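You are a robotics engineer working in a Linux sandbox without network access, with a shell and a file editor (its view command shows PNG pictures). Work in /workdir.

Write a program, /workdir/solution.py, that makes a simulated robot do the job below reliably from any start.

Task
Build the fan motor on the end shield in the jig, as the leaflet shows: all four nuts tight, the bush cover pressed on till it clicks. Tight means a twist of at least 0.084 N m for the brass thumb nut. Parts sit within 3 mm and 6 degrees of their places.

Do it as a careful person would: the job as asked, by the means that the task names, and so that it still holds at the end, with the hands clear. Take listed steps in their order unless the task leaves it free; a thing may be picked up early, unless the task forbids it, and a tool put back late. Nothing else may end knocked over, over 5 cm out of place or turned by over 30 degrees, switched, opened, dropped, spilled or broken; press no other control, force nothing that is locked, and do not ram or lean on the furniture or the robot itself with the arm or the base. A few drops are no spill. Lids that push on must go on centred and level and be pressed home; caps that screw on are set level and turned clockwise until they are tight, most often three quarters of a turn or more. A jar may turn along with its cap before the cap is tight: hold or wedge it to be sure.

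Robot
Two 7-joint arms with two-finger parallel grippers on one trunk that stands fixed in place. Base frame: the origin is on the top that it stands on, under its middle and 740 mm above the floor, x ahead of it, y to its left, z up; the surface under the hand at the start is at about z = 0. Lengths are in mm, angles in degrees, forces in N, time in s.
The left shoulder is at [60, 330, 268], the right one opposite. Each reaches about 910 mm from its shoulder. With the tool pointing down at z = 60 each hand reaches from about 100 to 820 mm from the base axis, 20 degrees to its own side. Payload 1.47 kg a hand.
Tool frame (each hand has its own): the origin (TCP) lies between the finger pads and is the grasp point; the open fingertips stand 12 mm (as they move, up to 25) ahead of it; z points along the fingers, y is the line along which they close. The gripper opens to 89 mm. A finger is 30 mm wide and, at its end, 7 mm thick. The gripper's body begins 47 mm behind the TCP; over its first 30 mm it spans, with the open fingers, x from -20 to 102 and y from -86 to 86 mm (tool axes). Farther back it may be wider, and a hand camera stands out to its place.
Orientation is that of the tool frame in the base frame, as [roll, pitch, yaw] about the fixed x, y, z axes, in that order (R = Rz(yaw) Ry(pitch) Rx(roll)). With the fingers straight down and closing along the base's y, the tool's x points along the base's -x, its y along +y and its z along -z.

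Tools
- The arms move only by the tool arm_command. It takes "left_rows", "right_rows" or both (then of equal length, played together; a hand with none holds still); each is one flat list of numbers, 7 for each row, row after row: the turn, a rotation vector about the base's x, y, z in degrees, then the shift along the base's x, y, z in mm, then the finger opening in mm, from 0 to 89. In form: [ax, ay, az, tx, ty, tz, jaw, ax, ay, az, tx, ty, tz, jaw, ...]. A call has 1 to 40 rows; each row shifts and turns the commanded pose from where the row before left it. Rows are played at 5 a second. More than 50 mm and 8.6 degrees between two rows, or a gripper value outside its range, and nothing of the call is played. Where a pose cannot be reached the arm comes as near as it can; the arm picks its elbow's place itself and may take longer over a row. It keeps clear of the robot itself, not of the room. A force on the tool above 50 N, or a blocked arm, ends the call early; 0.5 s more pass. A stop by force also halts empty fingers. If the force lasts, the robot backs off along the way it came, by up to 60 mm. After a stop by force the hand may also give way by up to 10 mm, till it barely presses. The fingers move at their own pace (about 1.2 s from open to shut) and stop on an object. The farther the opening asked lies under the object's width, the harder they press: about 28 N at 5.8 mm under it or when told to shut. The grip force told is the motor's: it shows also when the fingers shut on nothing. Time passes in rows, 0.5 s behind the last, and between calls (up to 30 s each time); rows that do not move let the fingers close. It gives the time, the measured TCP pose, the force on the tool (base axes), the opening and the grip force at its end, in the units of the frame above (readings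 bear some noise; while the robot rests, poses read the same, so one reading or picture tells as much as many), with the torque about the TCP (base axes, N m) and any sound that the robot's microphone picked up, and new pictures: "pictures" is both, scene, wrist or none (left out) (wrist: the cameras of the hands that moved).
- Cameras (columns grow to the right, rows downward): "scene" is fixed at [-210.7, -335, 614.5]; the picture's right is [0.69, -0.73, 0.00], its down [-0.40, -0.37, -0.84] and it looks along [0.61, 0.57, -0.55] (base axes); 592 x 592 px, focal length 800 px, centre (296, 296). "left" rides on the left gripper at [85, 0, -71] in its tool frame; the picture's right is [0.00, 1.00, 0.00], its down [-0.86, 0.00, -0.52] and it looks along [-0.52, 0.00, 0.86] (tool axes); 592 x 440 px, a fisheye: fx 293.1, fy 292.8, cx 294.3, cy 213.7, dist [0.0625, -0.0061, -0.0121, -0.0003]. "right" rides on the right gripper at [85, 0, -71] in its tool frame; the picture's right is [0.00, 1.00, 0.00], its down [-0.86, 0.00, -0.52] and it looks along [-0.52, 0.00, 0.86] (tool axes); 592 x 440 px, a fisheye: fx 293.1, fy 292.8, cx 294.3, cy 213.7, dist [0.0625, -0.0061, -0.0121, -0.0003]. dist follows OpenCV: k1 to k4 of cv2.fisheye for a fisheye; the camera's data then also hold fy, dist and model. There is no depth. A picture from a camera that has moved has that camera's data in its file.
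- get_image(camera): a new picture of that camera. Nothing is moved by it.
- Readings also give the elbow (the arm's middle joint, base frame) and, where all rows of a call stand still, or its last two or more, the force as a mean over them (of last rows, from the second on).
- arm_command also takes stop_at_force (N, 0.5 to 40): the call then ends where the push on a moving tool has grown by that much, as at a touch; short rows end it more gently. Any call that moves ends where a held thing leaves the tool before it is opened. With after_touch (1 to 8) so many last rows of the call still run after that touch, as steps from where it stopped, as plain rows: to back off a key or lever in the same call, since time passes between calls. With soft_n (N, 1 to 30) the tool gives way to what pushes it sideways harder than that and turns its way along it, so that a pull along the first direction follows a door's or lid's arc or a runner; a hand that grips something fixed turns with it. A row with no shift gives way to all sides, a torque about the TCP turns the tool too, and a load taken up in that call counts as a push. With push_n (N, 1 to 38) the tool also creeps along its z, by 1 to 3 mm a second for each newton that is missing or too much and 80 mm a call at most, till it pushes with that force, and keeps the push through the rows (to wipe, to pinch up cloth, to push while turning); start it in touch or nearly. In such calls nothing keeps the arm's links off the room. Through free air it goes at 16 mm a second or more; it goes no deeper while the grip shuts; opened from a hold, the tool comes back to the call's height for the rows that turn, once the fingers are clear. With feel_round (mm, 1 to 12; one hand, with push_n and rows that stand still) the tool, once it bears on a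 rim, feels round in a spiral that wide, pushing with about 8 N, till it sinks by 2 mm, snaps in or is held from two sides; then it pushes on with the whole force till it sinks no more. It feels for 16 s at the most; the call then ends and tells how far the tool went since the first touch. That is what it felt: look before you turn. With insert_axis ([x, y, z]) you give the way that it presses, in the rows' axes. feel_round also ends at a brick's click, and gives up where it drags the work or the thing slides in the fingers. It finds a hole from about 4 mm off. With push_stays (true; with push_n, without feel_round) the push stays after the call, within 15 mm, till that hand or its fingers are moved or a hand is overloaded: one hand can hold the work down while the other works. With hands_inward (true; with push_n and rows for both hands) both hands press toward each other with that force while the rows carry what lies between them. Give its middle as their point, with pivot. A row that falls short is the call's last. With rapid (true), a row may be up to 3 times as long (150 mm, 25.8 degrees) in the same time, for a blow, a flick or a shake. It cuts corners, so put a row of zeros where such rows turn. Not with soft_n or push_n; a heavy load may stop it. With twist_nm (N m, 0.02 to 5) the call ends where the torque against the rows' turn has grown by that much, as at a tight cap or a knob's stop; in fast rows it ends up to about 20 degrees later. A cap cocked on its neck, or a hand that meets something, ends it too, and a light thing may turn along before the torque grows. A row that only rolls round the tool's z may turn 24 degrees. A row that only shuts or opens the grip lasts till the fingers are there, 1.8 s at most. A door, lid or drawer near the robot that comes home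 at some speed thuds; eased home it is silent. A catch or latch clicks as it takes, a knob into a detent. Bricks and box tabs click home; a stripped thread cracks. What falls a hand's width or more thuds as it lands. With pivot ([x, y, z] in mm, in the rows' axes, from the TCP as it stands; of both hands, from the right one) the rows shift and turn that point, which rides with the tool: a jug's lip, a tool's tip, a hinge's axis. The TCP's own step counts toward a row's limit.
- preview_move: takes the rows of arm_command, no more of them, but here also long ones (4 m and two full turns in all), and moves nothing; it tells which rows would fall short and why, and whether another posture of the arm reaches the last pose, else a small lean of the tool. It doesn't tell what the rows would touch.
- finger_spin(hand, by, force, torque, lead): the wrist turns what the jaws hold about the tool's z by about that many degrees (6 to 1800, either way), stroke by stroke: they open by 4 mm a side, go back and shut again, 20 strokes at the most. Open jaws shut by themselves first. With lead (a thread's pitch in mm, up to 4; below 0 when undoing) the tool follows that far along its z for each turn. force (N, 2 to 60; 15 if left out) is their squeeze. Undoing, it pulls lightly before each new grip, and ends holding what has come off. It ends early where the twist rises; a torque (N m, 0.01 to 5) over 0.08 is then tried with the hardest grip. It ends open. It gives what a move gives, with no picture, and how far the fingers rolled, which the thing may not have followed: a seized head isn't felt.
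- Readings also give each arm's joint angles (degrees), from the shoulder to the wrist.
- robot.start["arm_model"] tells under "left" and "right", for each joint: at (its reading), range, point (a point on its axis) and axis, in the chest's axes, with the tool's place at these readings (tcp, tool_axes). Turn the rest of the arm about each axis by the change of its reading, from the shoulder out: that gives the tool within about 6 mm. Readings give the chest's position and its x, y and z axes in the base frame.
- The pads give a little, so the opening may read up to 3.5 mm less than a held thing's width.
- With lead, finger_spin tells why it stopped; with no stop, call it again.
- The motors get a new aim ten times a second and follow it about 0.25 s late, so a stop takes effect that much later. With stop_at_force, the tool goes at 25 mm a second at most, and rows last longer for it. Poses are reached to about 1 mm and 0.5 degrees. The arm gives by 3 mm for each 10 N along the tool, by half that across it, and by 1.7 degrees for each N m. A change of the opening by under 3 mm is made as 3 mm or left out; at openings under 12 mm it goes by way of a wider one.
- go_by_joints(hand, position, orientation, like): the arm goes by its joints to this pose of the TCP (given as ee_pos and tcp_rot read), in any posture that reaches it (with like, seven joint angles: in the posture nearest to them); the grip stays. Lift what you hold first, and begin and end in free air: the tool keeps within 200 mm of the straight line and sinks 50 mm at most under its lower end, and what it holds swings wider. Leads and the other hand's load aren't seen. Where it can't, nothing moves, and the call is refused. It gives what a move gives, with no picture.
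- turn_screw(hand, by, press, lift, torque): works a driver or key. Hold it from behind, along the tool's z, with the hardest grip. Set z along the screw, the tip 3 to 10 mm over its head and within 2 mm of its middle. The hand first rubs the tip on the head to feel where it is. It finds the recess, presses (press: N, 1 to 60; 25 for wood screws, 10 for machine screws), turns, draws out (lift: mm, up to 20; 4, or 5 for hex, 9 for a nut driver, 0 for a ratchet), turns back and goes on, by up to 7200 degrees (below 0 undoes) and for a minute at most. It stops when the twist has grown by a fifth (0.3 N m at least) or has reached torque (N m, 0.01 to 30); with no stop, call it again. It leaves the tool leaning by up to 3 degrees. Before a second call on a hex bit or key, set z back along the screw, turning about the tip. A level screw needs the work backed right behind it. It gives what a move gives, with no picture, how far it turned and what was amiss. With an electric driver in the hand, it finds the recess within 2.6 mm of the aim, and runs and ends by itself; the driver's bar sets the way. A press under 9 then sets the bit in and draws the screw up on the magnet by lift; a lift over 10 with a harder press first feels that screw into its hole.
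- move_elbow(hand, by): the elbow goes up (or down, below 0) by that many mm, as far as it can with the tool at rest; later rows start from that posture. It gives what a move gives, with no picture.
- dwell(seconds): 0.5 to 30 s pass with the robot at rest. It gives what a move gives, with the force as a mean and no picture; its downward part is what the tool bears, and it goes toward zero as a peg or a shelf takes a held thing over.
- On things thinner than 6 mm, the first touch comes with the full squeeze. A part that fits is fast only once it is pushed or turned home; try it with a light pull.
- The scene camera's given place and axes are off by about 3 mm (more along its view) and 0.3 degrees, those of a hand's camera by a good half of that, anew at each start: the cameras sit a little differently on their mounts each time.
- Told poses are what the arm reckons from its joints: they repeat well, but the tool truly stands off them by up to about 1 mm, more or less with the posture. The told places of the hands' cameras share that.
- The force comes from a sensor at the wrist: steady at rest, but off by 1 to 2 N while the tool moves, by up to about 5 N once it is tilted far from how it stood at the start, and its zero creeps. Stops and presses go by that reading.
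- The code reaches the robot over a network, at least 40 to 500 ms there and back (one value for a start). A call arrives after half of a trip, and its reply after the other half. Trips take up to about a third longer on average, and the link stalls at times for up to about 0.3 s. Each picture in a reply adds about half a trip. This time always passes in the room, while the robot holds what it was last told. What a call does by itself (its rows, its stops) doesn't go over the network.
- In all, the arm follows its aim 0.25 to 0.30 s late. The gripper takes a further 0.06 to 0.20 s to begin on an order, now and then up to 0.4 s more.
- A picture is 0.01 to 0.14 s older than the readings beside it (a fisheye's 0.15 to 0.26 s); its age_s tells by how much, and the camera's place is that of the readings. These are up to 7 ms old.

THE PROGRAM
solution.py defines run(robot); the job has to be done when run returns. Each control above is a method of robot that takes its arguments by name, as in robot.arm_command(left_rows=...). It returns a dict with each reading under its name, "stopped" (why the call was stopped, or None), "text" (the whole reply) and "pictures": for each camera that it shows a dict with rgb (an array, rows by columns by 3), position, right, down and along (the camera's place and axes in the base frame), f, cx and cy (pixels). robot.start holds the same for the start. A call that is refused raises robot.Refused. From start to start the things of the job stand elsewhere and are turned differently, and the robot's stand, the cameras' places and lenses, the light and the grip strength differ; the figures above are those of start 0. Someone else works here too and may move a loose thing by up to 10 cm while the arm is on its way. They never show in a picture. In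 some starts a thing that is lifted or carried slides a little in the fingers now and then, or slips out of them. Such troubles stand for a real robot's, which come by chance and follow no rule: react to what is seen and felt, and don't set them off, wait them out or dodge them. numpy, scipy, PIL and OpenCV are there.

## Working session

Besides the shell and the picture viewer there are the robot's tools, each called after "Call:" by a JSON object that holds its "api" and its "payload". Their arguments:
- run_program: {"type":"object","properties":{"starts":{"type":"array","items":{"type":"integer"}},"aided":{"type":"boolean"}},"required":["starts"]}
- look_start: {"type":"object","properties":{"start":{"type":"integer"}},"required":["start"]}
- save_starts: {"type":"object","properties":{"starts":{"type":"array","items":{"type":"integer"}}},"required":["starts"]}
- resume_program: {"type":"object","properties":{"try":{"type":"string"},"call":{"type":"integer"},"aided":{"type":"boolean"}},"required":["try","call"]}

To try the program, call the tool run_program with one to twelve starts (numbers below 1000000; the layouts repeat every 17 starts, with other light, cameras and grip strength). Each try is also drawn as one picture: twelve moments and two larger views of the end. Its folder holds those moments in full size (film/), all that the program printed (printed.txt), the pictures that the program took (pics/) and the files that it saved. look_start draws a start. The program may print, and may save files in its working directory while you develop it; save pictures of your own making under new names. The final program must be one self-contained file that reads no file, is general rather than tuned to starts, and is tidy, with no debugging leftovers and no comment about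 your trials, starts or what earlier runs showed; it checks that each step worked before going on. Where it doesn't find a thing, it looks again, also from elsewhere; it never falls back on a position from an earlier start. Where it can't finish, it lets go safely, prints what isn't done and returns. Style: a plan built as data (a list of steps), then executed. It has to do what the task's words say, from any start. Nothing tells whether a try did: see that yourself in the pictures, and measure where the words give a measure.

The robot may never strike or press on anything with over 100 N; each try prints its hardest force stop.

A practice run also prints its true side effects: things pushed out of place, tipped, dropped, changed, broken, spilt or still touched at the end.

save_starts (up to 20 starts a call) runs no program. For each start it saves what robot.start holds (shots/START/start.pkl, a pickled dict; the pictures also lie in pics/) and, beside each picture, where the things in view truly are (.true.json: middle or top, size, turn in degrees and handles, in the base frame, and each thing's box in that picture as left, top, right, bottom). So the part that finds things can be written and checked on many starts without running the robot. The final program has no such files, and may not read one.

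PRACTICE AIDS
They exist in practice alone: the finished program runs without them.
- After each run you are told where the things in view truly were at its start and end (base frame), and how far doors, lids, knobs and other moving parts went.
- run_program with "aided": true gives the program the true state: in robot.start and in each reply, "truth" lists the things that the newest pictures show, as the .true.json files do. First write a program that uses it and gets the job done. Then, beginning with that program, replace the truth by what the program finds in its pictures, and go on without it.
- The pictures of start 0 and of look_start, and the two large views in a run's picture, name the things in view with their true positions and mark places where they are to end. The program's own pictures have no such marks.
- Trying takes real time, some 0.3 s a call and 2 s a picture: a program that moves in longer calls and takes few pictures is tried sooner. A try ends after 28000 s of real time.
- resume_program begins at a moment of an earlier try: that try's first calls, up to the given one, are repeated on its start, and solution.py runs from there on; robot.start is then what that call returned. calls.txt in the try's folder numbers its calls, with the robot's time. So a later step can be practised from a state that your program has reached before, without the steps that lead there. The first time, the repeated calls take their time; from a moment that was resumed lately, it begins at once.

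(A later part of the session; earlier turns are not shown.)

```bash
cd /workdir; ls; wc -l src/*.py; cat src/d_arm.py
```

```text
dev
pics
runs
shots
solution.py
src
start0
  226 src/a_geometry.py
  129 src/b_models.py
  331 src/c_vision.py
  245 src/d_arm.py
  182 src/e_bench.py
  396 src/f_job.py
 1509 total
# ---------------------------------------------------------------- the arms

@dataclass(frozen=True, eq=False)
class Hold:
    """A thing in the fingers."""
    load: Thing             # in tool axes
    width: float
    lean: float             # of the hand, when the thing is as it was found
    useful: bool            # it can be fitted or stood up from this hold, not only shifted

    @property
    def upright_lean(self):
        axis = self.load.pose[:3, 2]
        return bearing((-axis[2], axis[0]))

    def bringing(self, place, facing, lean):
        """The hand's pose with the thing's foot over a place, and its lowest point at that height."""
        turned = hand_pose((0, 0, 0), facing, lean)
        thing = self.load.moved(turned)
        return frame(np.subtract(place, (*thing.pose[:2, 3], thing.bounds[0][2]))) @ turned


def hold_of(thing, turn, lean, aside, depth, useful, shallow):
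    """The hold with the hand turned so far from the thing's long way, and the thing so far from the
    pads' middle line and their end. The pads stay clear of the bench, which may leave the hold shallow."""
    part = thing.part
    bulk = wireframe(part.shape[-1:] if part is ROTOR and thing.upright else part.shape[:1])
    height = part.grip + depth if thing.upright else bulk[:, 2].mean()
    way = thing.pose[:3, 2 if thing.lying else 1]
    hand = hand_pose(apply(thing.pose, (0, 0, height)), bearing(way) + turn, lean)
    width = np.ptp(apply(inv(hand) @ thing.pose, bulk)[:, 1])
    tips = reach_of_tips(width)
    hand = hand @ frame((-aside, 0, depth - tips))
    lift = max(0, 1.8 - apply(hand, [(-15, 0, tips), (15, 0, tips)])[:, 2].min())
    load = thing.moved(inv(raised(hand, lift)))
    most = 8 if thing.lying and not aside else 4 if shallow else 2.5
    return Hold(load, width, lean, useful) if np.ptp(load.points[:, 1]) < 70 and (useful or lift < most) else None


def holds(thing, useful, shallow=False):
    """Ways to take a thing as it rests, the handiest first."""
    turns = (0, 180, 90, 270) if thing.lying else (0, 90) if thing.part.symmetry == 180 else (0,)
    if not useful:
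        leans = sorted(range(-40, 51, 10), key=abs)
        asides = (0, -5, 5, -10.5, 10.5) if shallow else (0, -10.5, 10.5)
        ways = [(turn, lean, aside, 5) for lean in leans for turn in turns
                for aside in sorted(asides, key=lambda aside: abs(aside + 0.4 * lean))]
    elif thing.upright:
        ways = [(turn, 0, 0, 0) for turn in turns]
    else:
        ways = [(0, -20, 0, 8) if thing.part is ROTOR else (0, 0, -11, 8)]
    return [hold for way in ways if (hold := hold_of(thing, *way, useful, shallow))]


class Arm:
    """A stance of an arm is the azimuth and the radius of the TCP from the arm's base, its height,
    the twist of the hand from that azimuth, and the hand's lean. Its pose is the one measured;
    its aim is the one commanded, from which rows count."""

    def __init__(self, robot, name):
        self.robot, self.name = robot, name
        self.side = 1 if name == "left" else -1
        self.base = np.array([60, 330 * self.side, 0])
        self.mount = CAMERA
        self.home = None
        self.hold = None
        self.jaw = 88
        self.barred = []        # poses that the arm has turned out not to reach
        self.read(robot.start)

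    def read(self, reply):
        turn = Rotation.from_euler("xyz", reply[f"{self.name}_tcp_rot"], degrees=True)
        self.pose = self.aim = frame(reply[f"{self.name}_ee_pos"], turn.as_rotvec(degrees=True))
        self.width = reply[f"{self.name}_width"]
        self.squeeze = reply[f"{self.name}_finger_force"]
        self.joints = reply[f"{self.name}_joint angles"]
        self.elbow = reply[f"{self.name}_elbow"]
        self.borne = reply[f"{self.name}_contact_force"][2]
        return reply

    @property
    def load(self):
        return self.hold.load.moved(self.pose)

    @property
    def elbow_aside(self):
        """How far the elbow stands out of the upright plane through the shoulder and the wrist."""
        return abs(np.cross(unit((apply(self.pose, WRIST_POINT) - self.base) * (1, 1, 0)), self.elbow - self.base)[2])

    def pose_at(self, azimuth, radius, height, twist=0, lean=0):
        return hand_pose(self.base + radius * heading(azimuth) + (0, 0, height), azimuth + twist, lean)

    def stance(self, pose):
        way = pose[:3, 3] - self.base
        twist = wrap(bearing(pose[:3, 1]) + 90 - bearing(way))
        if pose is self.pose:
            twist += 360 * round((self.side * self.joints[6] - twist) / 360)
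        return np.array([bearing(way), norm(way[:2]), way[2], twist, bearing((-pose[2, 2], pose[2, 0]))])

    def swing(self, *stances):
        """Poses along the way through these stances."""
        return [self.pose_at(*stance) for start, end in pairwise(stances) for stance in np.linspace(start, end, 12)]

    def stretches_to(self, pose, margin=0):
        to_shoulder = apply(inv(pose), self.base + SHOULDER) - WRIST_POINT
        span = np.hypot(norm(to_shoulder[:2]) - CRANK, to_shoulder[2])
        return apply(pose, WRIST_POINT)[2] > 85 and 104 + 3 * margin < span < 635

    def reaches(self, pose, margin):
        azimuth, _, _, twist, _ = self.stance(pose)
        behind_post = any(x < 50 and y * self.side < 0 for x, y, _ in apply(pose, [(0, 0, 0), WRIST_POINT]))
        from_other_base = apply(pose, [WRIST_POINT, CAMERA[:3, 3]]) - self.base * (1, -1, 1)
        return (abs(azimuth) < 170 and abs(twist) <= 145 - 2 * margin and not behind_post
                and norm(from_other_base[:, :2], axis=1).min() > min(130 * margin - 195, 210)
                and self.stretches_to(pose, margin) and all(stride(pose, other) > 5 for other in self.barred))

    def posture(self, pose):
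        """The joint angles that give a pose with the elbow straight up."""
        tool = pose[:3, [2, 1, 0]] * (1, -1, 1)
        wrist = apply(pose, WRIST_POINT) - self.base - SHOULDER
        ahead = wrist
        for _ in range(10):
            point = wrist - CRANK * unit(ahead - tool[:, 0] * (ahead @ tool[:, 0]))
            azimuth, slope, span = bearing(point), bearing((norm(point[:2]), point[2])), norm(point)
            upper = slope + corner(UPPER_ARM, span, FOREARM) + 10.2
            lower = slope - corner(FOREARM, span, UPPER_ARM) - 12.7
            forearm = Rotation.from_euler("ZY", (azimuth, -lower), degrees=True).as_matrix()
            ahead = forearm[:, 0]
        roll, bend, spin = Rotation.from_matrix(forearm.T @ tool).as_euler("XYX", degrees=True)
        return [-self.side * azimuth, 90 - upper, 0, upper - lower, -self.side * roll, bend, -self.side * spin]

    def elbow_at(self, pose):
        """About where the elbow stands when it is straight up."""
        wrist = apply(pose, WRIST_POINT) - self.base - SHOULDER
        span = norm(wrist[:2]) - CRANK, wrist[2]
        ahead, up, _ = UPPER_ARM * heading(bearing(span) + corner(UPPER_ARM, norm(span), FOREARM))
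        return self.base + SHOULDER + ahead * heading(bearing(wrist)) + (0, 0, up)

    def rows(self, poses, opening):
        """The argument that takes this arm through the poses."""
        rows = [[*Rotation.from_matrix(end[:3, :3] @ start[:3, :3].T).as_rotvec(degrees=True),
                 *(end - start)[:3, 3], opening] for start, end in pairwise([self.aim, *poses])]
        return {f"{self.name}_rows": np.round(rows, 3).ravel().tolist()}

    def previews(self, poses, opening):
        """Whether the robot says that it can go through these poses."""
        picks = np.linspace(0, len(poses) - 1, min(len(poses), 40)).round().astype(int)
        reply = self.robot.preview_move(**self.rows([poses[pick] for pick in picks], opening))
        return "fall short" not in reply["text"]

    def check(self, reply):
        """Reads a move's reply, and finds out whether the held thing is lost."""
        self.read(reply)
        if self.hold and (self.width < self.hold.width - 5 or self.squeeze < 0.3):
            name, self.hold = self.hold.load.part.name, None
            raise Trouble(f"the {name} is not in the fingers")
        return reply

    def play(self, poses, **options):
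        reply = self.check(self.robot.arm_command(**self.rows(poses, self.jaw), **options))
        if not reply["stopped"] and "push_n" not in options and stride(self.pose, poses[-1]) < 2.5:
            self.aim = poses[-1]
        return reply

    def rest(self, rows, **options):
        return self.play([self.aim] * rows, **options)

    def follow(self, poses, step=40, touch=None):
        """Goes along the poses. Tells whether it came to their end without a touch of that force."""
        options = {"stop_at_force": touch} if touch else {}
        for _ in range(5):
            poses = glide([self.aim, *poses], step)[1:]
            stopped = self.play(poses[:40], **options)["stopped"]
            if stopped and "left the tool" not in stopped:
                if touch:
                    return False
                raise Trouble(f"the {self.name} arm was stopped: {stopped}")
            if not stopped and len(poses) <= 40 and stride(self.pose, poses[-1]) < 5:
                return True
            poses = poses[np.argmin([stride(self.pose, pose) for pose in poses[:40]]):]
        self.barred.append(poses[-1])
        raise Trouble(f"the {self.name} arm does not get there")

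    def rise(self, height, step=15):
        self.follow([raised(self.aim, height)], step)

    def grip(self, opening):
        self.jaw = min(opening, 88)
        self.rest(1)

    def close(self, opening):
        """Shuts the fingers on a thing, and waits until they are at rest."""
        self.grip(opening)
        for _ in range(5):
            before = self.width
            self.rest(3)
            if abs(self.width - before) < 0.7:
                return

    def let_go(self, slack):
        thing, width, self.hold = self.load, self.hold.width, None
        self.grip(width + slack)
        return thing

    def raise_elbow(self):
        self.check(self.robot.move_elbow(hand=self.name, by=200))

    def go_by_joints(self, pose):
        orientation = Rotation.from_matrix(pose[:3, :3]).as_euler("xyz", degrees=True)
        reply = self.check(self.robot.go_by_joints(hand=self.name, position=pose[:3, 3].tolist(),
                                                   orientation=orientation.tolist(), like=self.posture(pose)))
        if stride(self.pose, pose) > 15:
            raise Trouble(f"the {self.name} arm was stopped: {reply['stopped']}")
        if stride(self.pose, pose) < 2.5:
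            self.aim = pose

    def sweep(self, stances):
        """Goes through the stances. Where the hand turns, it goes by the joints, so that the elbow stays up,
        in hops short enough to keep to the way."""
        for start, end in pairwise(stances):
            azimuth, radius, height, twist, lean = abs(end - start)
            if azimuth + twist + lean > 12:
                leaning = max(abs(start[4]), abs(end[4]))
                hops = max(azimuth / 60, np.hypot(radius, height) / 130, twist * leaning / 1700, lean / 20)
                for stance in np.linspace(start, end, int(hops) + 2)[1:]:
                    self.go_by_joints(self.pose_at(*stance))
            elif stride(self.pose, self.pose_at(*end)) > 2:
                self.follow([self.pose_at(*end)])

    def shoot(self):
        return self.rest(2, pictures="wrist")["pictures"][self.name], self.pose, self.width

    def look(self):
        return View(*self.shoot(), self.mount)

    def calibrate(self, shots, jig):
        """Finds how the camera sits on its mount: what that is off by shifts the jig another way in each shot."""
        for spread in (4, 3, 1.5):
            effects, shifts = [0.05 * np.eye(5)], [np.zeros(5)]
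            for view in (View(*shot, self.mount) for shot in shots):
                seen, share = view.fit(jig, (spread, spread, spread, 0, 0, 1), [view.hand])
                effects.append(share ** 2 * np.c_[view.tool[:3, :3], np.eye(3, 2)])
                shifts.append(share ** 2 * (seen.pose - jig.pose)[:3, 3])
            error = np.linalg.lstsq(np.vstack(effects), np.concatenate(shifts), rcond=None)[0]
            self.mount, jig = frame(-error[:3]) @ self.mount, jig.moved(frame((*error[3:], 0)))
```

```bash
cd /workdir; cat src/e_bench.py
```

```text
# ---------------------------------------------------------------- the bench, and ways to move about on it

WRIST = (Round(60, -60, 200),)
ELBOW = 105                 # the room that an elbow needs round it
OPENING = 12                # how much wider than a thing the fingers come down on it


@dataclass(frozen=True, eq=False)
class Move:
    """An arm takes a thing at one pose and lets it go at another."""
    arm: Arm
    hold: Hold
    grasp: np.ndarray
    release: np.ndarray


def above(grasp, hold):
    """The grasp, drawn back until the fingers are well clear of the thing."""
    return grasp @ frame((0, 0, hold.load.bounds[0][2] - 55))


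class Bench:
    """Keeps track of what stands where."""

    def __init__(self, arms, jig, leaflet, parts):
        self.arms = arms
        places = ((ROBOT, np.eye(4)), (RACK + WALLS + BEYOND_BENCH, jig), (LEAFLET, leaflet))
        self.room = [Body((solid,), pose) for shape, pose in places for solid in shape]
        self.walls = Body(WALLS, jig)
        self.motor = Body(JIG + REAR_SHIELD, jig)
        self.rings = [Thing(part.shape, jig @ frame(place), part) for part, place in RINGS_ON_POSTS]
        self.loose = list(self.rings)
        self.unfitted = list(parts)

    def of_kind(self, part):
        return [thing for thing in self.loose if thing.part is part]

    def missing(self):
        parts = list(self.unfitted)
        for thing in self.loose:
            if thing.part in parts:
                parts.remove(thing.part)
        return parts

    def notice(self, views):
        """Forgets the things that these pictures show to be gone, and adds the missing ones that they show."""
        searches = [Search(view, [*self.room, self.motor, *self.rings]) for view in views]
        self.loose = [thing for thing in self.loose if not any(search.misses(thing) for search in searches)]
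        self.loose += identify(searches, self.missing(), self.loose)

    def inspect(self, view, thing):
        """Where exactly a thing is, by a picture from close by; None if it is not there."""
        self.loose.remove(thing)
        if not thing.on_post:
            self.notice([view])
        near = [new for new in self.of_kind(thing.part) if norm(new.middle - thing.middle) < 20]
        seen, score = examine(view, near[0] if near else thing, thing)
        if score < 0.3:
            return None
        if seen.lying:
            seen = max(seen.twins(), key=lambda twin: twin.pose[:3, 2] @ thing.pose[:3, 2])
        seen = replace(seen, ends_known=thing.ends_known and seen.pose[:3, 2] @ thing.pose[:3, 2] > 0.8)
        self.loose = [other for other in self.loose if other not in near[:1]] + [seen]
        return seen

    def build(self, step):
        shape = self.motor.shape + tuple(solid.shifted(*step.seat) for solid in step.part.shape)
        self.motor = Body(shape, self.motor.pose)
        self.unfitted.remove(step.part)

    def is_clear(self, movers, margin, but=None):
        bodies = [body for body in (self.motor, *self.loose, *self.room) if body is not but]
        return all(mover.clears(body, margin) for mover in movers for body in bodies)

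    def admits(self, arm, pose, opening, margin, but=None):
        """Whether an arm may have its hand at that pose."""
        movers = [Body(hand_shape(round(opening)), pose)]
        wrist = apply(pose, WRIST_POINT)
        if wrist[2] < 200:
            movers.append(Body(WRIST, frame(wrist)))
        return (movers[0].bounds[0][2] > 1 and self.walls.distance(arm.elbow_at(pose)) > ELBOW
                and self.is_clear(movers, margin, but))

    def routes(self, arm, goal):
        """Clear ways to a pose as lists of stances: up, across and down, the lowest first. They keep further
        off things away from their ends."""
        start, end = arm.stance(arm.pose), arm.stance(goal)

        def passable(pose):
            margin = min(12, 1.5 + 0.2 * min(apart(pose, other) + 2 * turn_between(pose, other)
                                             for other in (arm.pose, goal)))
            loads = [arm.hold.load.moved(pose)] if arm.hold else []
            return (arm.stretches_to(pose) and self.admits(arm, pose, arm.width, margin)
                    and self.is_clear(loads, margin) and all(load.bounds[0][2] > margin for load in loads))

        def climb(stance, height, detour, low):
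            azimuth, radius, z, twist, lean = stance
            bend = (azimuth, detour, z, twist, lean) if low else (azimuth, radius, max(z, height), twist, lean)
            top = (azimuth, detour or radius, max(z, height), twist, min(lean, 0) if detour is None else 0)
            return [stance, np.array(bend), np.array(top)]

        def routes_by(*manner):
            for height in range(max(60, int(min(start[2], end[2]))), 370, 25):
                stances = climb(start, height, *manner) + climb(end, height, *manner)[::-1]
                if all(arm.stretches_to(pose, 14) for pose in arm.swing(*stances[2:4])) and all(
                        passable(pose) for pose in glide(arm.swing(*stances), 15) if stride(pose, arm.pose) > 20):
                    yield stances

        for detour, low in ((None, False), (0, False), (250, False), (400, False), (400, True), (300, True)):
            yield from islice(routes_by(detour, low), 0, 5, 4)

    def grasps(self, arm, thing, hold, margin):
        """The clear poses in which an arm gets this hold of a thing, the least twisted first."""
        poses = [twin.pose @ inv(hold.load.pose) for twin in thing.twins()]
        for grasp in sorted(poses, key=lambda pose: abs(arm.stance(pose)[3])):
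            way = glide([grasp, above(grasp, hold), raised(above(grasp, hold), 75)], 20)
            if arm.reaches(above(grasp, hold), margin) and all(
                    arm.reaches(pose, margin) and self.admits(arm, pose, hold.width + OPENING, margin, thing)
                    for pose in way):
                yield grasp

    def lookout(self, release, hold):
        """The pose over the motor from which the camera sees both the held thing and its seat."""
        rise = self.motor.bounds[1][2] + 20 - hold.load.moved(release).bounds[0][2]
        return raised(release, rise) @ frame((-hold.width / 2 - 10, 0, 0))

    def seatings(self, arm, hold, step, margin):
        """The clear poses in which an arm has the held part in its seat."""
        jig = self.motor.pose
        poses = [hold.bringing(apply(jig, step.seat), bearing(jig[:3, 0]) + facing, 0)
                 for facing in range(0, 360, 90)]
        for release in sorted(poses, key=lambda pose: abs(arm.stance(pose)[3])):
            if abs(wrap(bearing((inv(jig) @ release @ hold.load.pose)[:3, 0]), step.part.symmetry or 1)) > 10:
                continue
            way = (release, raised(release, 50), self.lookout(release, hold))
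            hand = Body(hand_shape(round(hold.width + step.slack)), raised(release, step.drop + 2))
            if hand.clears(self.motor, 0.5) and all(
                    arm.reaches(pose, margin) and self.admits(arm, pose, hold.width + OPENING, margin, self.motor)
                    for pose in way):
                yield release

    def is_handy(self, thing, step):
        """Whether an arm can take a thing a stage further from there."""
        return any(next(self.grasps(arm, thing, hold, 10), None) is not None
                   and (not thing.upright or next(self.seatings(arm, hold, step, 3), None) is not None)
                   for arm in self.arms for hold in holds(thing, True))

    def settings(self, arm, hold, thing, step):
        """The clear poses in which an arm sets the held thing down at a handy spot, tipped up if the hold allows."""
        tips = hold.useful and not thing.upright
        lean = hold.lean if not tips else hold.upright_lean if thing.part is ROTOR else 68
        twists = (60, -60, 90, -90) if tips else (0, 45, -45, 90, -90, 120, -120)
        spots = product(range(-90, 91, 8), range(400 if tips else 280, 530, 40))
        for azimuth, radius in sorted(spots, key=lambda spot: apart(arm.pose_at(*spot, 0), thing.pose)):
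            spot = arm.pose_at(azimuth, radius, 0)[:3, 3]
            patch = Body((Round(hold.width / 2, 0, 150),), frame(spot))
            if not (self.is_clear([patch], 30, thing) and all(patch.clears(body, 60) for body in self.room)):
                continue
            for twist in twists:
                release = hold.bringing(spot, azimuth + twist, lean)
                release = raised(release, max(0, 1.5 - Body(hand_shape(18), release).bounds[0][2]))
                placed = hold.load.moved(release).settled()
                if (all(arm.reaches(pose, 10) and self.admits(arm, pose, hold.width + OPENING, 10, thing)
                        for pose in (release, raised(release, 30)))
                        and self.is_clear([placed], 20, thing) and self.is_handy(placed, step)):
                    yield release

    def moves(self, arms, things, step):
        """The ways to get one of these things a stage nearer to its seat, the best first. Of like things,
        the one nearest to the motor is taken first, before the motor grows in its way."""
        things = sorted(things, key=lambda thing: (not thing.upright, apart(thing.pose, self.motor.pose)))
        for thing, (useful, margin) in product(things, (*product((True, False), (10, 3)), (True, 2), (False, 2))):
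            ends = (thing.pose, self.motor.pose)
            handiest = sorted(arms, key=lambda arm: sum(abs(arm.stance(pose)[1] - 400) for pose in ends))
            for hold, arm in product(holds(thing, useful, shallow=margin < 3), handiest):
                for grasp in islice(self.grasps(arm, thing, hold, margin), 2):
                    releases = (self.seatings(arm, hold, step, margin) if useful and thing.upright
                                else self.settings(arm, hold, thing, step))
                    for release in islice(releases, 4):
                        yield thing, Move(arm, hold, grasp, release)
                        if not arm.reaches(grasp, margin):
                            break
```

```bash
cd /workdir; cat src/f_job.py
```

```text
# ---------------------------------------------------------------- the job

GIVE = 0.25                 # how far the arm gives along the tool, in mm for each newton


class Job:
    def __init__(self, robot):
        self.arms = self.left, self.right = Arm(robot, "left"), Arm(robot, "right")
        self.troubles = (Trouble, robot.Refused)
        self.bench = None
        self.last_seen = frame((300, 0, 0))
        self.vain_searches = 0

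    # ------------------------------------------------------------ looking round

    def survey(self, parts):
        """Finds the jig, the leaflet and the parts."""
        shots = {arm: [] for arm in self.arms}
        self.bench = Bench(self.arms, *self.find_furniture(shots), parts)
        for arm in self.arms:
            homes = [arm.pose_at(azimuth * arm.side, 260, 340) for azimuth in range(60, -46, -15)]
            arm.home = next((pose for pose in homes if self.bench.admits(arm, pose, 88, 40)), arm.pose)
            self.park(arm)
        for arm in self.arms:
            outward = [(azimuth * arm.side, radius, 300, 0, 15)
                       for radius, azimuth in product((330, 260), range(35, -16, -10))]
            shots[arm] += self.shoot(arm, outward, 40)
            azimuth, distance = arm.stance(self.bench.motor.pose)[:2]
            radii = sorted(range(280, 581, 20), key=lambda radius: abs(radius - distance))
            of_jig = [shot for twist in (-90, 0, 90)
                      for shot in self.shoot(arm, [(azimuth, radius, 175, twist) for radius in radii], 15)]
            arm.calibrate(of_jig, self.bench.motor)
            shots[arm] += of_jig
        views = [View(*shot, arm.mount) for arm in self.arms for shot in shots[arm]]
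        nearest = min(views, key=lambda view: norm(view.tool[:3, 3] - self.bench.motor.middle))
        self.bench.motor = nearest.fit(self.bench.motor, (3, 3, 0, 0, 0, 1), [nearest.hand])[0]
        self.bench.notice(views)

    def find_furniture(self, shots):
        """The poses of the jig and the leaflet, as seen from high above. An arm stretches as it turns
        inward, which keeps its elbow off the walls."""
        for arm in (self.right, self.left):
            arm.rise(max(5, 345 - arm.pose[2, 3]), 40)
            arm.go_by_joints(arm.pose_at(-15 * arm.side, 270, 340))
        for azimuths in ((60, 15), (75, 40, 0)):
            for arm, azimuth in product(self.arms, azimuths):
                with suppress(*self.troubles):
                    arm.go_by_joints(arm.pose_at(-azimuth * arm.side, 310 + 1.5 * azimuth, 300, 0, 15))
                shots[arm].append(arm.shoot())
            views = [View(*shot, arm.mount) for arm in self.arms for shot in shots[arm]]
            jig = find_jig(views)
            leaflet = None if jig is None else find_leaflet(views, jig)
            if leaflet is not None:
                return jig, leaflet
        raise Trouble("the jig and the leaflet are not in sight")

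    def shoot(self, arm, stances, margin):
        """A shot from the first of these stances that leaves the open hand that much room, as a list."""
        for pose in (arm.pose_at(*stance) for stance in stances):
            if arm.reaches(pose, 3) and self.bench.admits(arm, pose, 88, margin) and self.can_go(arm, 88, pose):
                with suppress(*self.troubles):
                    self.travel(arm, pose, 88)
                    return [arm.shoot()]
        return []

    def find(self, part):
        """The loose things of that kind. Where none is known, looks round the bench and at the rack's posts."""
        bench = self.bench
        outlooks = [(arm, (azimuth, 330, 280, twist, 10)) for twist in (0, 70, -70)
                    for arm in self.arms for azimuth in range(-90 + twist // 5, 91, 36)]
        outlooks.sort(key=lambda outlook: apart(outlook[0].pose_at(*outlook[1]), self.last_seen))
        for arm, stance in outlooks:
            if bench.of_kind(part):
                break
            for shot in self.shoot(arm, [stance], 30):
                bench.notice([View(*shot, arm.mount)])
        if not bench.of_kind(part):
            self.vain_searches += 1
            bench.loose += [ring for ring in bench.rings if ring.part is part]
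        if self.vain_searches > 2:
            raise Impasse(f"the {part.name} is not to be seen")
        return bench.of_kind(part) or self.find(part)

    # ------------------------------------------------------------ getting about

    def go(self, arm, goal):
        if arm.elbow_aside > 50:
            arm.raise_elbow()
        with suppress(arm.robot.Refused):
            for route in self.bench.routes(arm, goal):
                if arm.previews(arm.swing(*route), arm.jaw):
                    return arm.sweep(route)
        arm.barred.append(goal)
        raise Trouble(f"the {arm.name} arm has no clear way")

    def park(self, arm):
        if stride(arm.pose, arm.home) > 10:
            self.go(arm, arm.home)

    def make_way(self, arm):
        for other in self.arms:
            if other is not arm:
                self.park(other)

    def can_go(self, arm, opening, *goals):
        """Asks the robot whether an arm gets through these poses; if not, the last one is barred."""
        self.make_way(arm)
        if arm.previews(arm.swing(*map(arm.stance, (arm.pose, *goals))), min(opening, 88)):
            return True
        arm.barred.append(goals[-1])
        return False

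    def travel(self, arm, goal, opening=None):
        self.make_way(arm)
        if opening and abs(opening - arm.jaw) > 1:
            arm.grip(opening)
        self.go(arm, goal)

    # ------------------------------------------------------------ taking and setting down

    def choose(self, arms, things, step):
        for thing, move in islice(self.bench.moves(arms, things, step), 100):
            clear = above(move.grasp, move.hold)
            ways = ((raised(clear, 75), clear, move.grasp), (raised(move.release, 75), move.release))
            if all(self.can_go(move.arm, move.hold.width + OPENING, *way) for way in ways):
                return thing, move
        raise Trouble(f"the {step.part.name} is out of reach")

    def approach(self, step):
        """Goes over a part of the kind needed, until a picture from there shows exactly where it is."""
        thing = None
        for _ in range(6):
            seen_before = thing is not None
            if not seen_before:
                thing, move = self.choose(self.arms, self.find(step.part), step)
            self.last_seen = thing.pose
            self.travel(move.arm, above(move.grasp, move.hold), move.hold.width + OPENING)
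            thing = self.bench.inspect(move.arm.look(), thing)
            if thing is not None:
                thing, move = self.choose([move.arm], [thing], step)
                if seen_before or stride(move.arm.pose, above(move.grasp, move.hold)) < 60:
                    return thing, move
        raise Trouble(f"the {step.part.name} is not clearly seen")

    def fetch(self, step):
        """Gets a part upright into a hand that reaches its seat, shifting it or standing it up first if need be."""
        for _ in range(8):
            thing, move = self.approach(step)
            if not self.take(thing, move):
                continue
            if move.hold.useful and thing.upright:
                return move
            self.set_down(move.arm, move.release)
        raise Trouble(f"the {step.part.name} does not come to stand")

    def take(self, thing, move):
        """Picks a thing up. A nut that turns out to be the other way round is left for another grasp."""
        arm, hold = move.arm, move.hold
        clear = above(move.grasp, hold)
        self.travel(arm, clear, hold.width + OPENING)
        try:
            if not arm.follow([move.grasp], 4, touch=5):
                raise Trouble(f"the fingers met something at the {thing.part.name}")
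            if thing.part is NUT and hold.useful and not thing.ends_known:
                nut = replace(hold.load.moved(move.grasp), ends_known=True)
                if hollowness(arm.look(), nut) > 0.3:
                    self.bench.loose[self.bench.loose.index(thing)] = nut.flipped()
                    return False
            if thing.bounds[1][2] < 8:
                arm.follow([raised(move.grasp, -4)], 0.7, touch=3)
            arm.close(hold.width - 2.2 if thing.part is FELT else 0)
            if not -4.5 < arm.width - hold.width < 2.5 or arm.squeeze < 0.3:
                arm.grip(hold.width + OPENING)
                raise Trouble(f"the fingers did not close on the {thing.part.name}")
            self.bench.loose.remove(thing)
            along, _, deep = (inv(arm.pose) @ move.grasp)[:3, 3]
            arm.hold = replace(hold, load=hold.load.moved(frame((along, 0, deep))))
            return True
        finally:
            arm.follow([clear], 8)

    def check_load(self, arm):
        """Looks whether the held thing has slid down in the fingers, and returns the picture."""
        view = arm.look()
        seen, _ = view.fit(arm.load, (0.3, 0.3, 3, 0, 0, 0), [view.hand], arm.pose)
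        slide = (seen.middle - arm.load.middle) @ arm.pose[:3, 2]
        if slide > 1.5:
            arm.hold = replace(arm.hold, load=arm.hold.load.moved(frame((0, 0, slide))))
        return view

    def set_down(self, arm, release):
        self.travel(arm, raised(release, 30))
        if arm.follow([raised(release, 8)], 5, touch=4):
            arm.follow([raised(release, -3)], 0.7, touch=2)
        self.bench.loose.append(arm.let_go(OPENING).settled())
        self.last_seen = release
        arm.rise(45, 8)

    # ------------------------------------------------------------ fitting

    def fit(self, step):
        """Fetches a part and fits it. Where it does not go in, it is tried again from another side."""
        move = self.fetch(step)
        arm = move.arm
        for release in [move.release, *self.bench.seatings(arm, arm.hold, step, 3)][:3]:
            if self.insert(arm, release, step):
                step.finish(self, arm, step)
                self.bench.build(step)
                return self.withdraw(arm)
            self.withdraw(arm)
        raise Trouble(f"the {step.part.name} does not go down into its seat")

    def withdraw(self, arm):
        """Rises until the fingers and what they hold are over the motor's top."""
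        lowest = min(arm.pose[2, 3] - 25, arm.load.bounds[0][2] if arm.hold else np.inf)
        if lowest < self.bench.motor.bounds[1][2] + 15:
            arm.rise(self.bench.motor.bounds[1][2] + 20 - lowest, 8)

    def height(self, arm, step):
        """How far the held part's foot is over its seat."""
        return arm.load.pose[2, 3] - apply(self.bench.motor.pose, step.seat)[2]

    def seated(self, arm, near, step):
        """The hand's pose with the held part in its seat, square with the jig and turned about as that pose."""
        jig = self.bench.motor.pose
        facing = bearing(near[:3, 1]) + 90
        facing -= wrap(facing - bearing(jig[:3, 0]), 90)
        return arm.hold.bringing(apply(jig, step.seat), facing, arm.hold.upright_lean)

    def way_in(self, arm, release, step):
        """Looks at the motor from close by, and returns the hand's way down from where the held part first
        meets it. A part that goes over the shaft meets the shaft where that leans."""
        bench = self.bench
        self.travel(arm, bench.lookout(release, arm.hold))
        view = self.check_load(arm)
        blockers = [view.hand, arm.load]
        bench.motor, share = view.fit(bench.motor, (1.2, 1.2, 0, 0, 0, 0.5), blockers)
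        if share < 0.3:
            raise Trouble("the motor is not clearly seen")
        seated = self.seated(arm, release, step)
        entry, bottom = raised(seated, step.mouth - step.seat[2]), raised(seated, step.drop or -3)
        if not step.sway:
            return entry, bottom
        aside = find_tip(view, bench.motor.pose, step.sway, blockers)
        return aside @ entry, aside @ raised(entry, -4), raised(entry, -11), bottom

    def insert(self, arm, release, step):
        """Lowers the held part, feeling round where it is held up. Tells whether it has come to its seat."""
        entry, *way, bottom = self.way_in(arm, release, step)
        arm.follow([raised(entry, arm.pose[2, 3] - entry[2, 3])])
        if not arm.follow([raised(entry, 4)], 5, touch=4):
            return False
        for reach in (2.5, 3.5, 4, None):
            if arm.follow([*way, bottom], 1.5, touch=4) or self.height(arm, step) < step.rest + 1.2 or not reach:
                break
            arm.rest(3, push_n=step.force, feel_round=reach)
            if self.height(arm, step) < step.rest + 1.2:
                break
            way = [pose for pose in way if pose[2, 3] < arm.pose[2, 3] - 3][-1:]
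            if not way:
                bottom = raised(arm.pose, bottom[2, 3] - arm.pose[2, 3])
        return (self.height(arm, step) < max(step.rest, step.drop) + 2.5
                and apart(arm.pose, self.seated(arm, release, step)) < 7)

    def release(self, arm, step):
        arm.let_go(step.slack)

    def touch_top(self, arm, step, opening):
        """Lets the part go and sets the fingertips on its top. Returns the hand's height for when it is home."""
        arm.rise(GIVE * max(arm.borne, 0), 2)
        arm.let_go(step.slack)
        home = apply(self.bench.motor.pose, step.seat)[2] + step.part.height + reach_of_tips(opening)
        arm.rise(home + 9 - arm.pose[2, 3], 8)
        arm.grip(opening)
        arm.follow([raised(arm.pose, -11)], 1, touch=4)
        return home

    def pat_down(self, arm, step):
        home = self.touch_top(arm, step, 19)
        if arm.pose[2, 3] > home + 2.5:
            arm.rest(6, push_n=10)
        if arm.pose[2, 3] > home + 2.5:
            raise Impasse(f"the {step.part.name} does not lie flat")

    def press_home(self, arm, step):
        home = self.touch_top(arm, step, 12)
        for force in (25, 38, 38):
            arm.rest(6, push_n=force)
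            if arm.pose[2, 3] < home + 1.5:
                return
        raise Impasse(f"the {step.part.name} does not go home")

    def snap_on(self, arm, step):
        self.touch_top(arm, step, 16)
        for force in (15, 25, 32, 38, 38):
            if "snap" in str(arm.rest(6, push_n=force).get("heard")):
                return
        raise Impasse(f"the {step.part.name} does not click")

    def screw_tight(self, arm, step):
        """Spins a nut down. Where the spinning leaves the arm askew, the hand rises off the nut and comes anew."""
        seated = self.seated(arm, arm.pose, step)
        arm.hold = None
        for _ in range(8):
            stopped = arm.read(arm.robot.finger_spin(hand=arm.name, by=1800, lead=0.7, torque=0.12))["stopped"]
            arm.jaw = arm.width
            if stopped and "torque asked for" in stopped:
                return
            if arm.width < 10:
                raise Trouble(f"the {step.part.name} is not on its stud")
            if stopped or arm.elbow_aside > 60:
                grasp = raised(seated, max(arm.pose[2, 3] - seated[2, 3], 0))
                arm.grip(20)
                self.withdraw(arm)
                self.go(arm, raised(grasp, 55))
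                arm.follow([grasp], 4, touch=4)
        raise Impasse(f"the {step.part.name} does not get tight")

    # ------------------------------------------------------------ when something goes wrong

    def recover(self, step):
        """Gets the hands clear, and sets down what they still hold."""
        for arm in self.arms:
            if stride(arm.pose, arm.home) > 10 and apart(arm.pose, self.bench.motor.pose) < 70:
                self.withdraw(arm)
            if arm.hold:
                arm.hold = replace(arm.hold, useful=False)
                for release in islice(self.bench.settings(arm, arm.hold, arm.load, step), 30):
                    if self.can_go(arm, arm.hold.width + OPENING, raised(release, 60), release):
                        self.set_down(arm, release)
                        break
                else:
                    raise Trouble(f"there is no room to set down the {step.part.name}")

    def carry_out(self, step):
        """Fits a part, with fresh tries where something goes wrong."""
        self.vain_searches = 0
        for arm in self.arms:
            arm.barred = []
        for tries_left in reversed(range(8)):
            try:
                self.recover(step)
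                return self.fit(step)
            except self.troubles as trouble:
                if not tries_left:
                    raise
                print(f"Trying again: {trouble}.")

    def leave(self, step):
        """Sets down what is still held, and parks the arms as far as they can be."""
        for action, subject in ((self.recover, step), *((self.park, arm) for arm in self.arms)):
            with suppress(*self.troubles):
                action(subject)


@dataclass(frozen=True)
class Step:
    part: Part
    seat: tuple             # where its foot ends, in the jig's axes
    mouth: float            # the height of its foot when it first meets the motor
    finish: object          # what is done once it is lowered
    sway: float = 0         # how far aside the shaft's tip may lean, if it goes over the shaft
    rest: float = 0         # how far over its seat it comes to rest by itself
    drop: float = 0         # how far over its seat it is let go, where the fingers have no room
    force: float = 8        # with which it is pushed in
    slack: float = 6        # how far the fingers open


PLAN = [
    Step(CAPACITOR, (46, 0, 24), 34.5, Job.release),
    Step(BUSH, (0, 0, 25), 29, Job.press_home, force=20),
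    Step(FELT, (0, 0, 29), 38, Job.pat_down),
    Step(STATOR, (0, 0, 32), 87, Job.release),
    Step(ROTOR, (0, 0, 26.5), 73, Job.release, slack=10),
    Step(SPACER, (0, 0, 65), 126.5, Job.release, sway=3.7, drop=6),
    Step(WASHER, (0, 0, 77), 126.5, Job.release, sway=3.7),
    Step(FRONT_SHIELD, (0, 0, 64), 109.5, Job.release, sway=3.7),
    *(Step(NUT, (*STUDS[stud], 84), 95, Job.screw_tight, rest=4.5) for stud in (0, 2, 1, 3)),
    Step(BUSH, (0, 0, 85), 126.5, Job.press_home, sway=3.7, force=20),
    Step(FELT, (0, 0, 89), 98, Job.pat_down),
    Step(COVER, (0, 0, 84), 110, Job.snap_on, sway=1, rest=4),
    Step(COLLAR, (0, 0, 101), 126.5, Job.release, sway=1),
]


def run(robot):
    job, steps = Job(robot), list(PLAN)
    try:
        job.survey([step.part for step in steps])
        while steps:
            job.carry_out(steps[0])
            del steps[0]
    except (Impasse, *job.troubles) as trouble:
        print(f"Stopped: {trouble}. Not fitted: {', '.join(step.part.name for step in steps)}.")
    if all(arm.home is not None for arm in job.arms):
        job.leave((steps or PLAN)[0])
```

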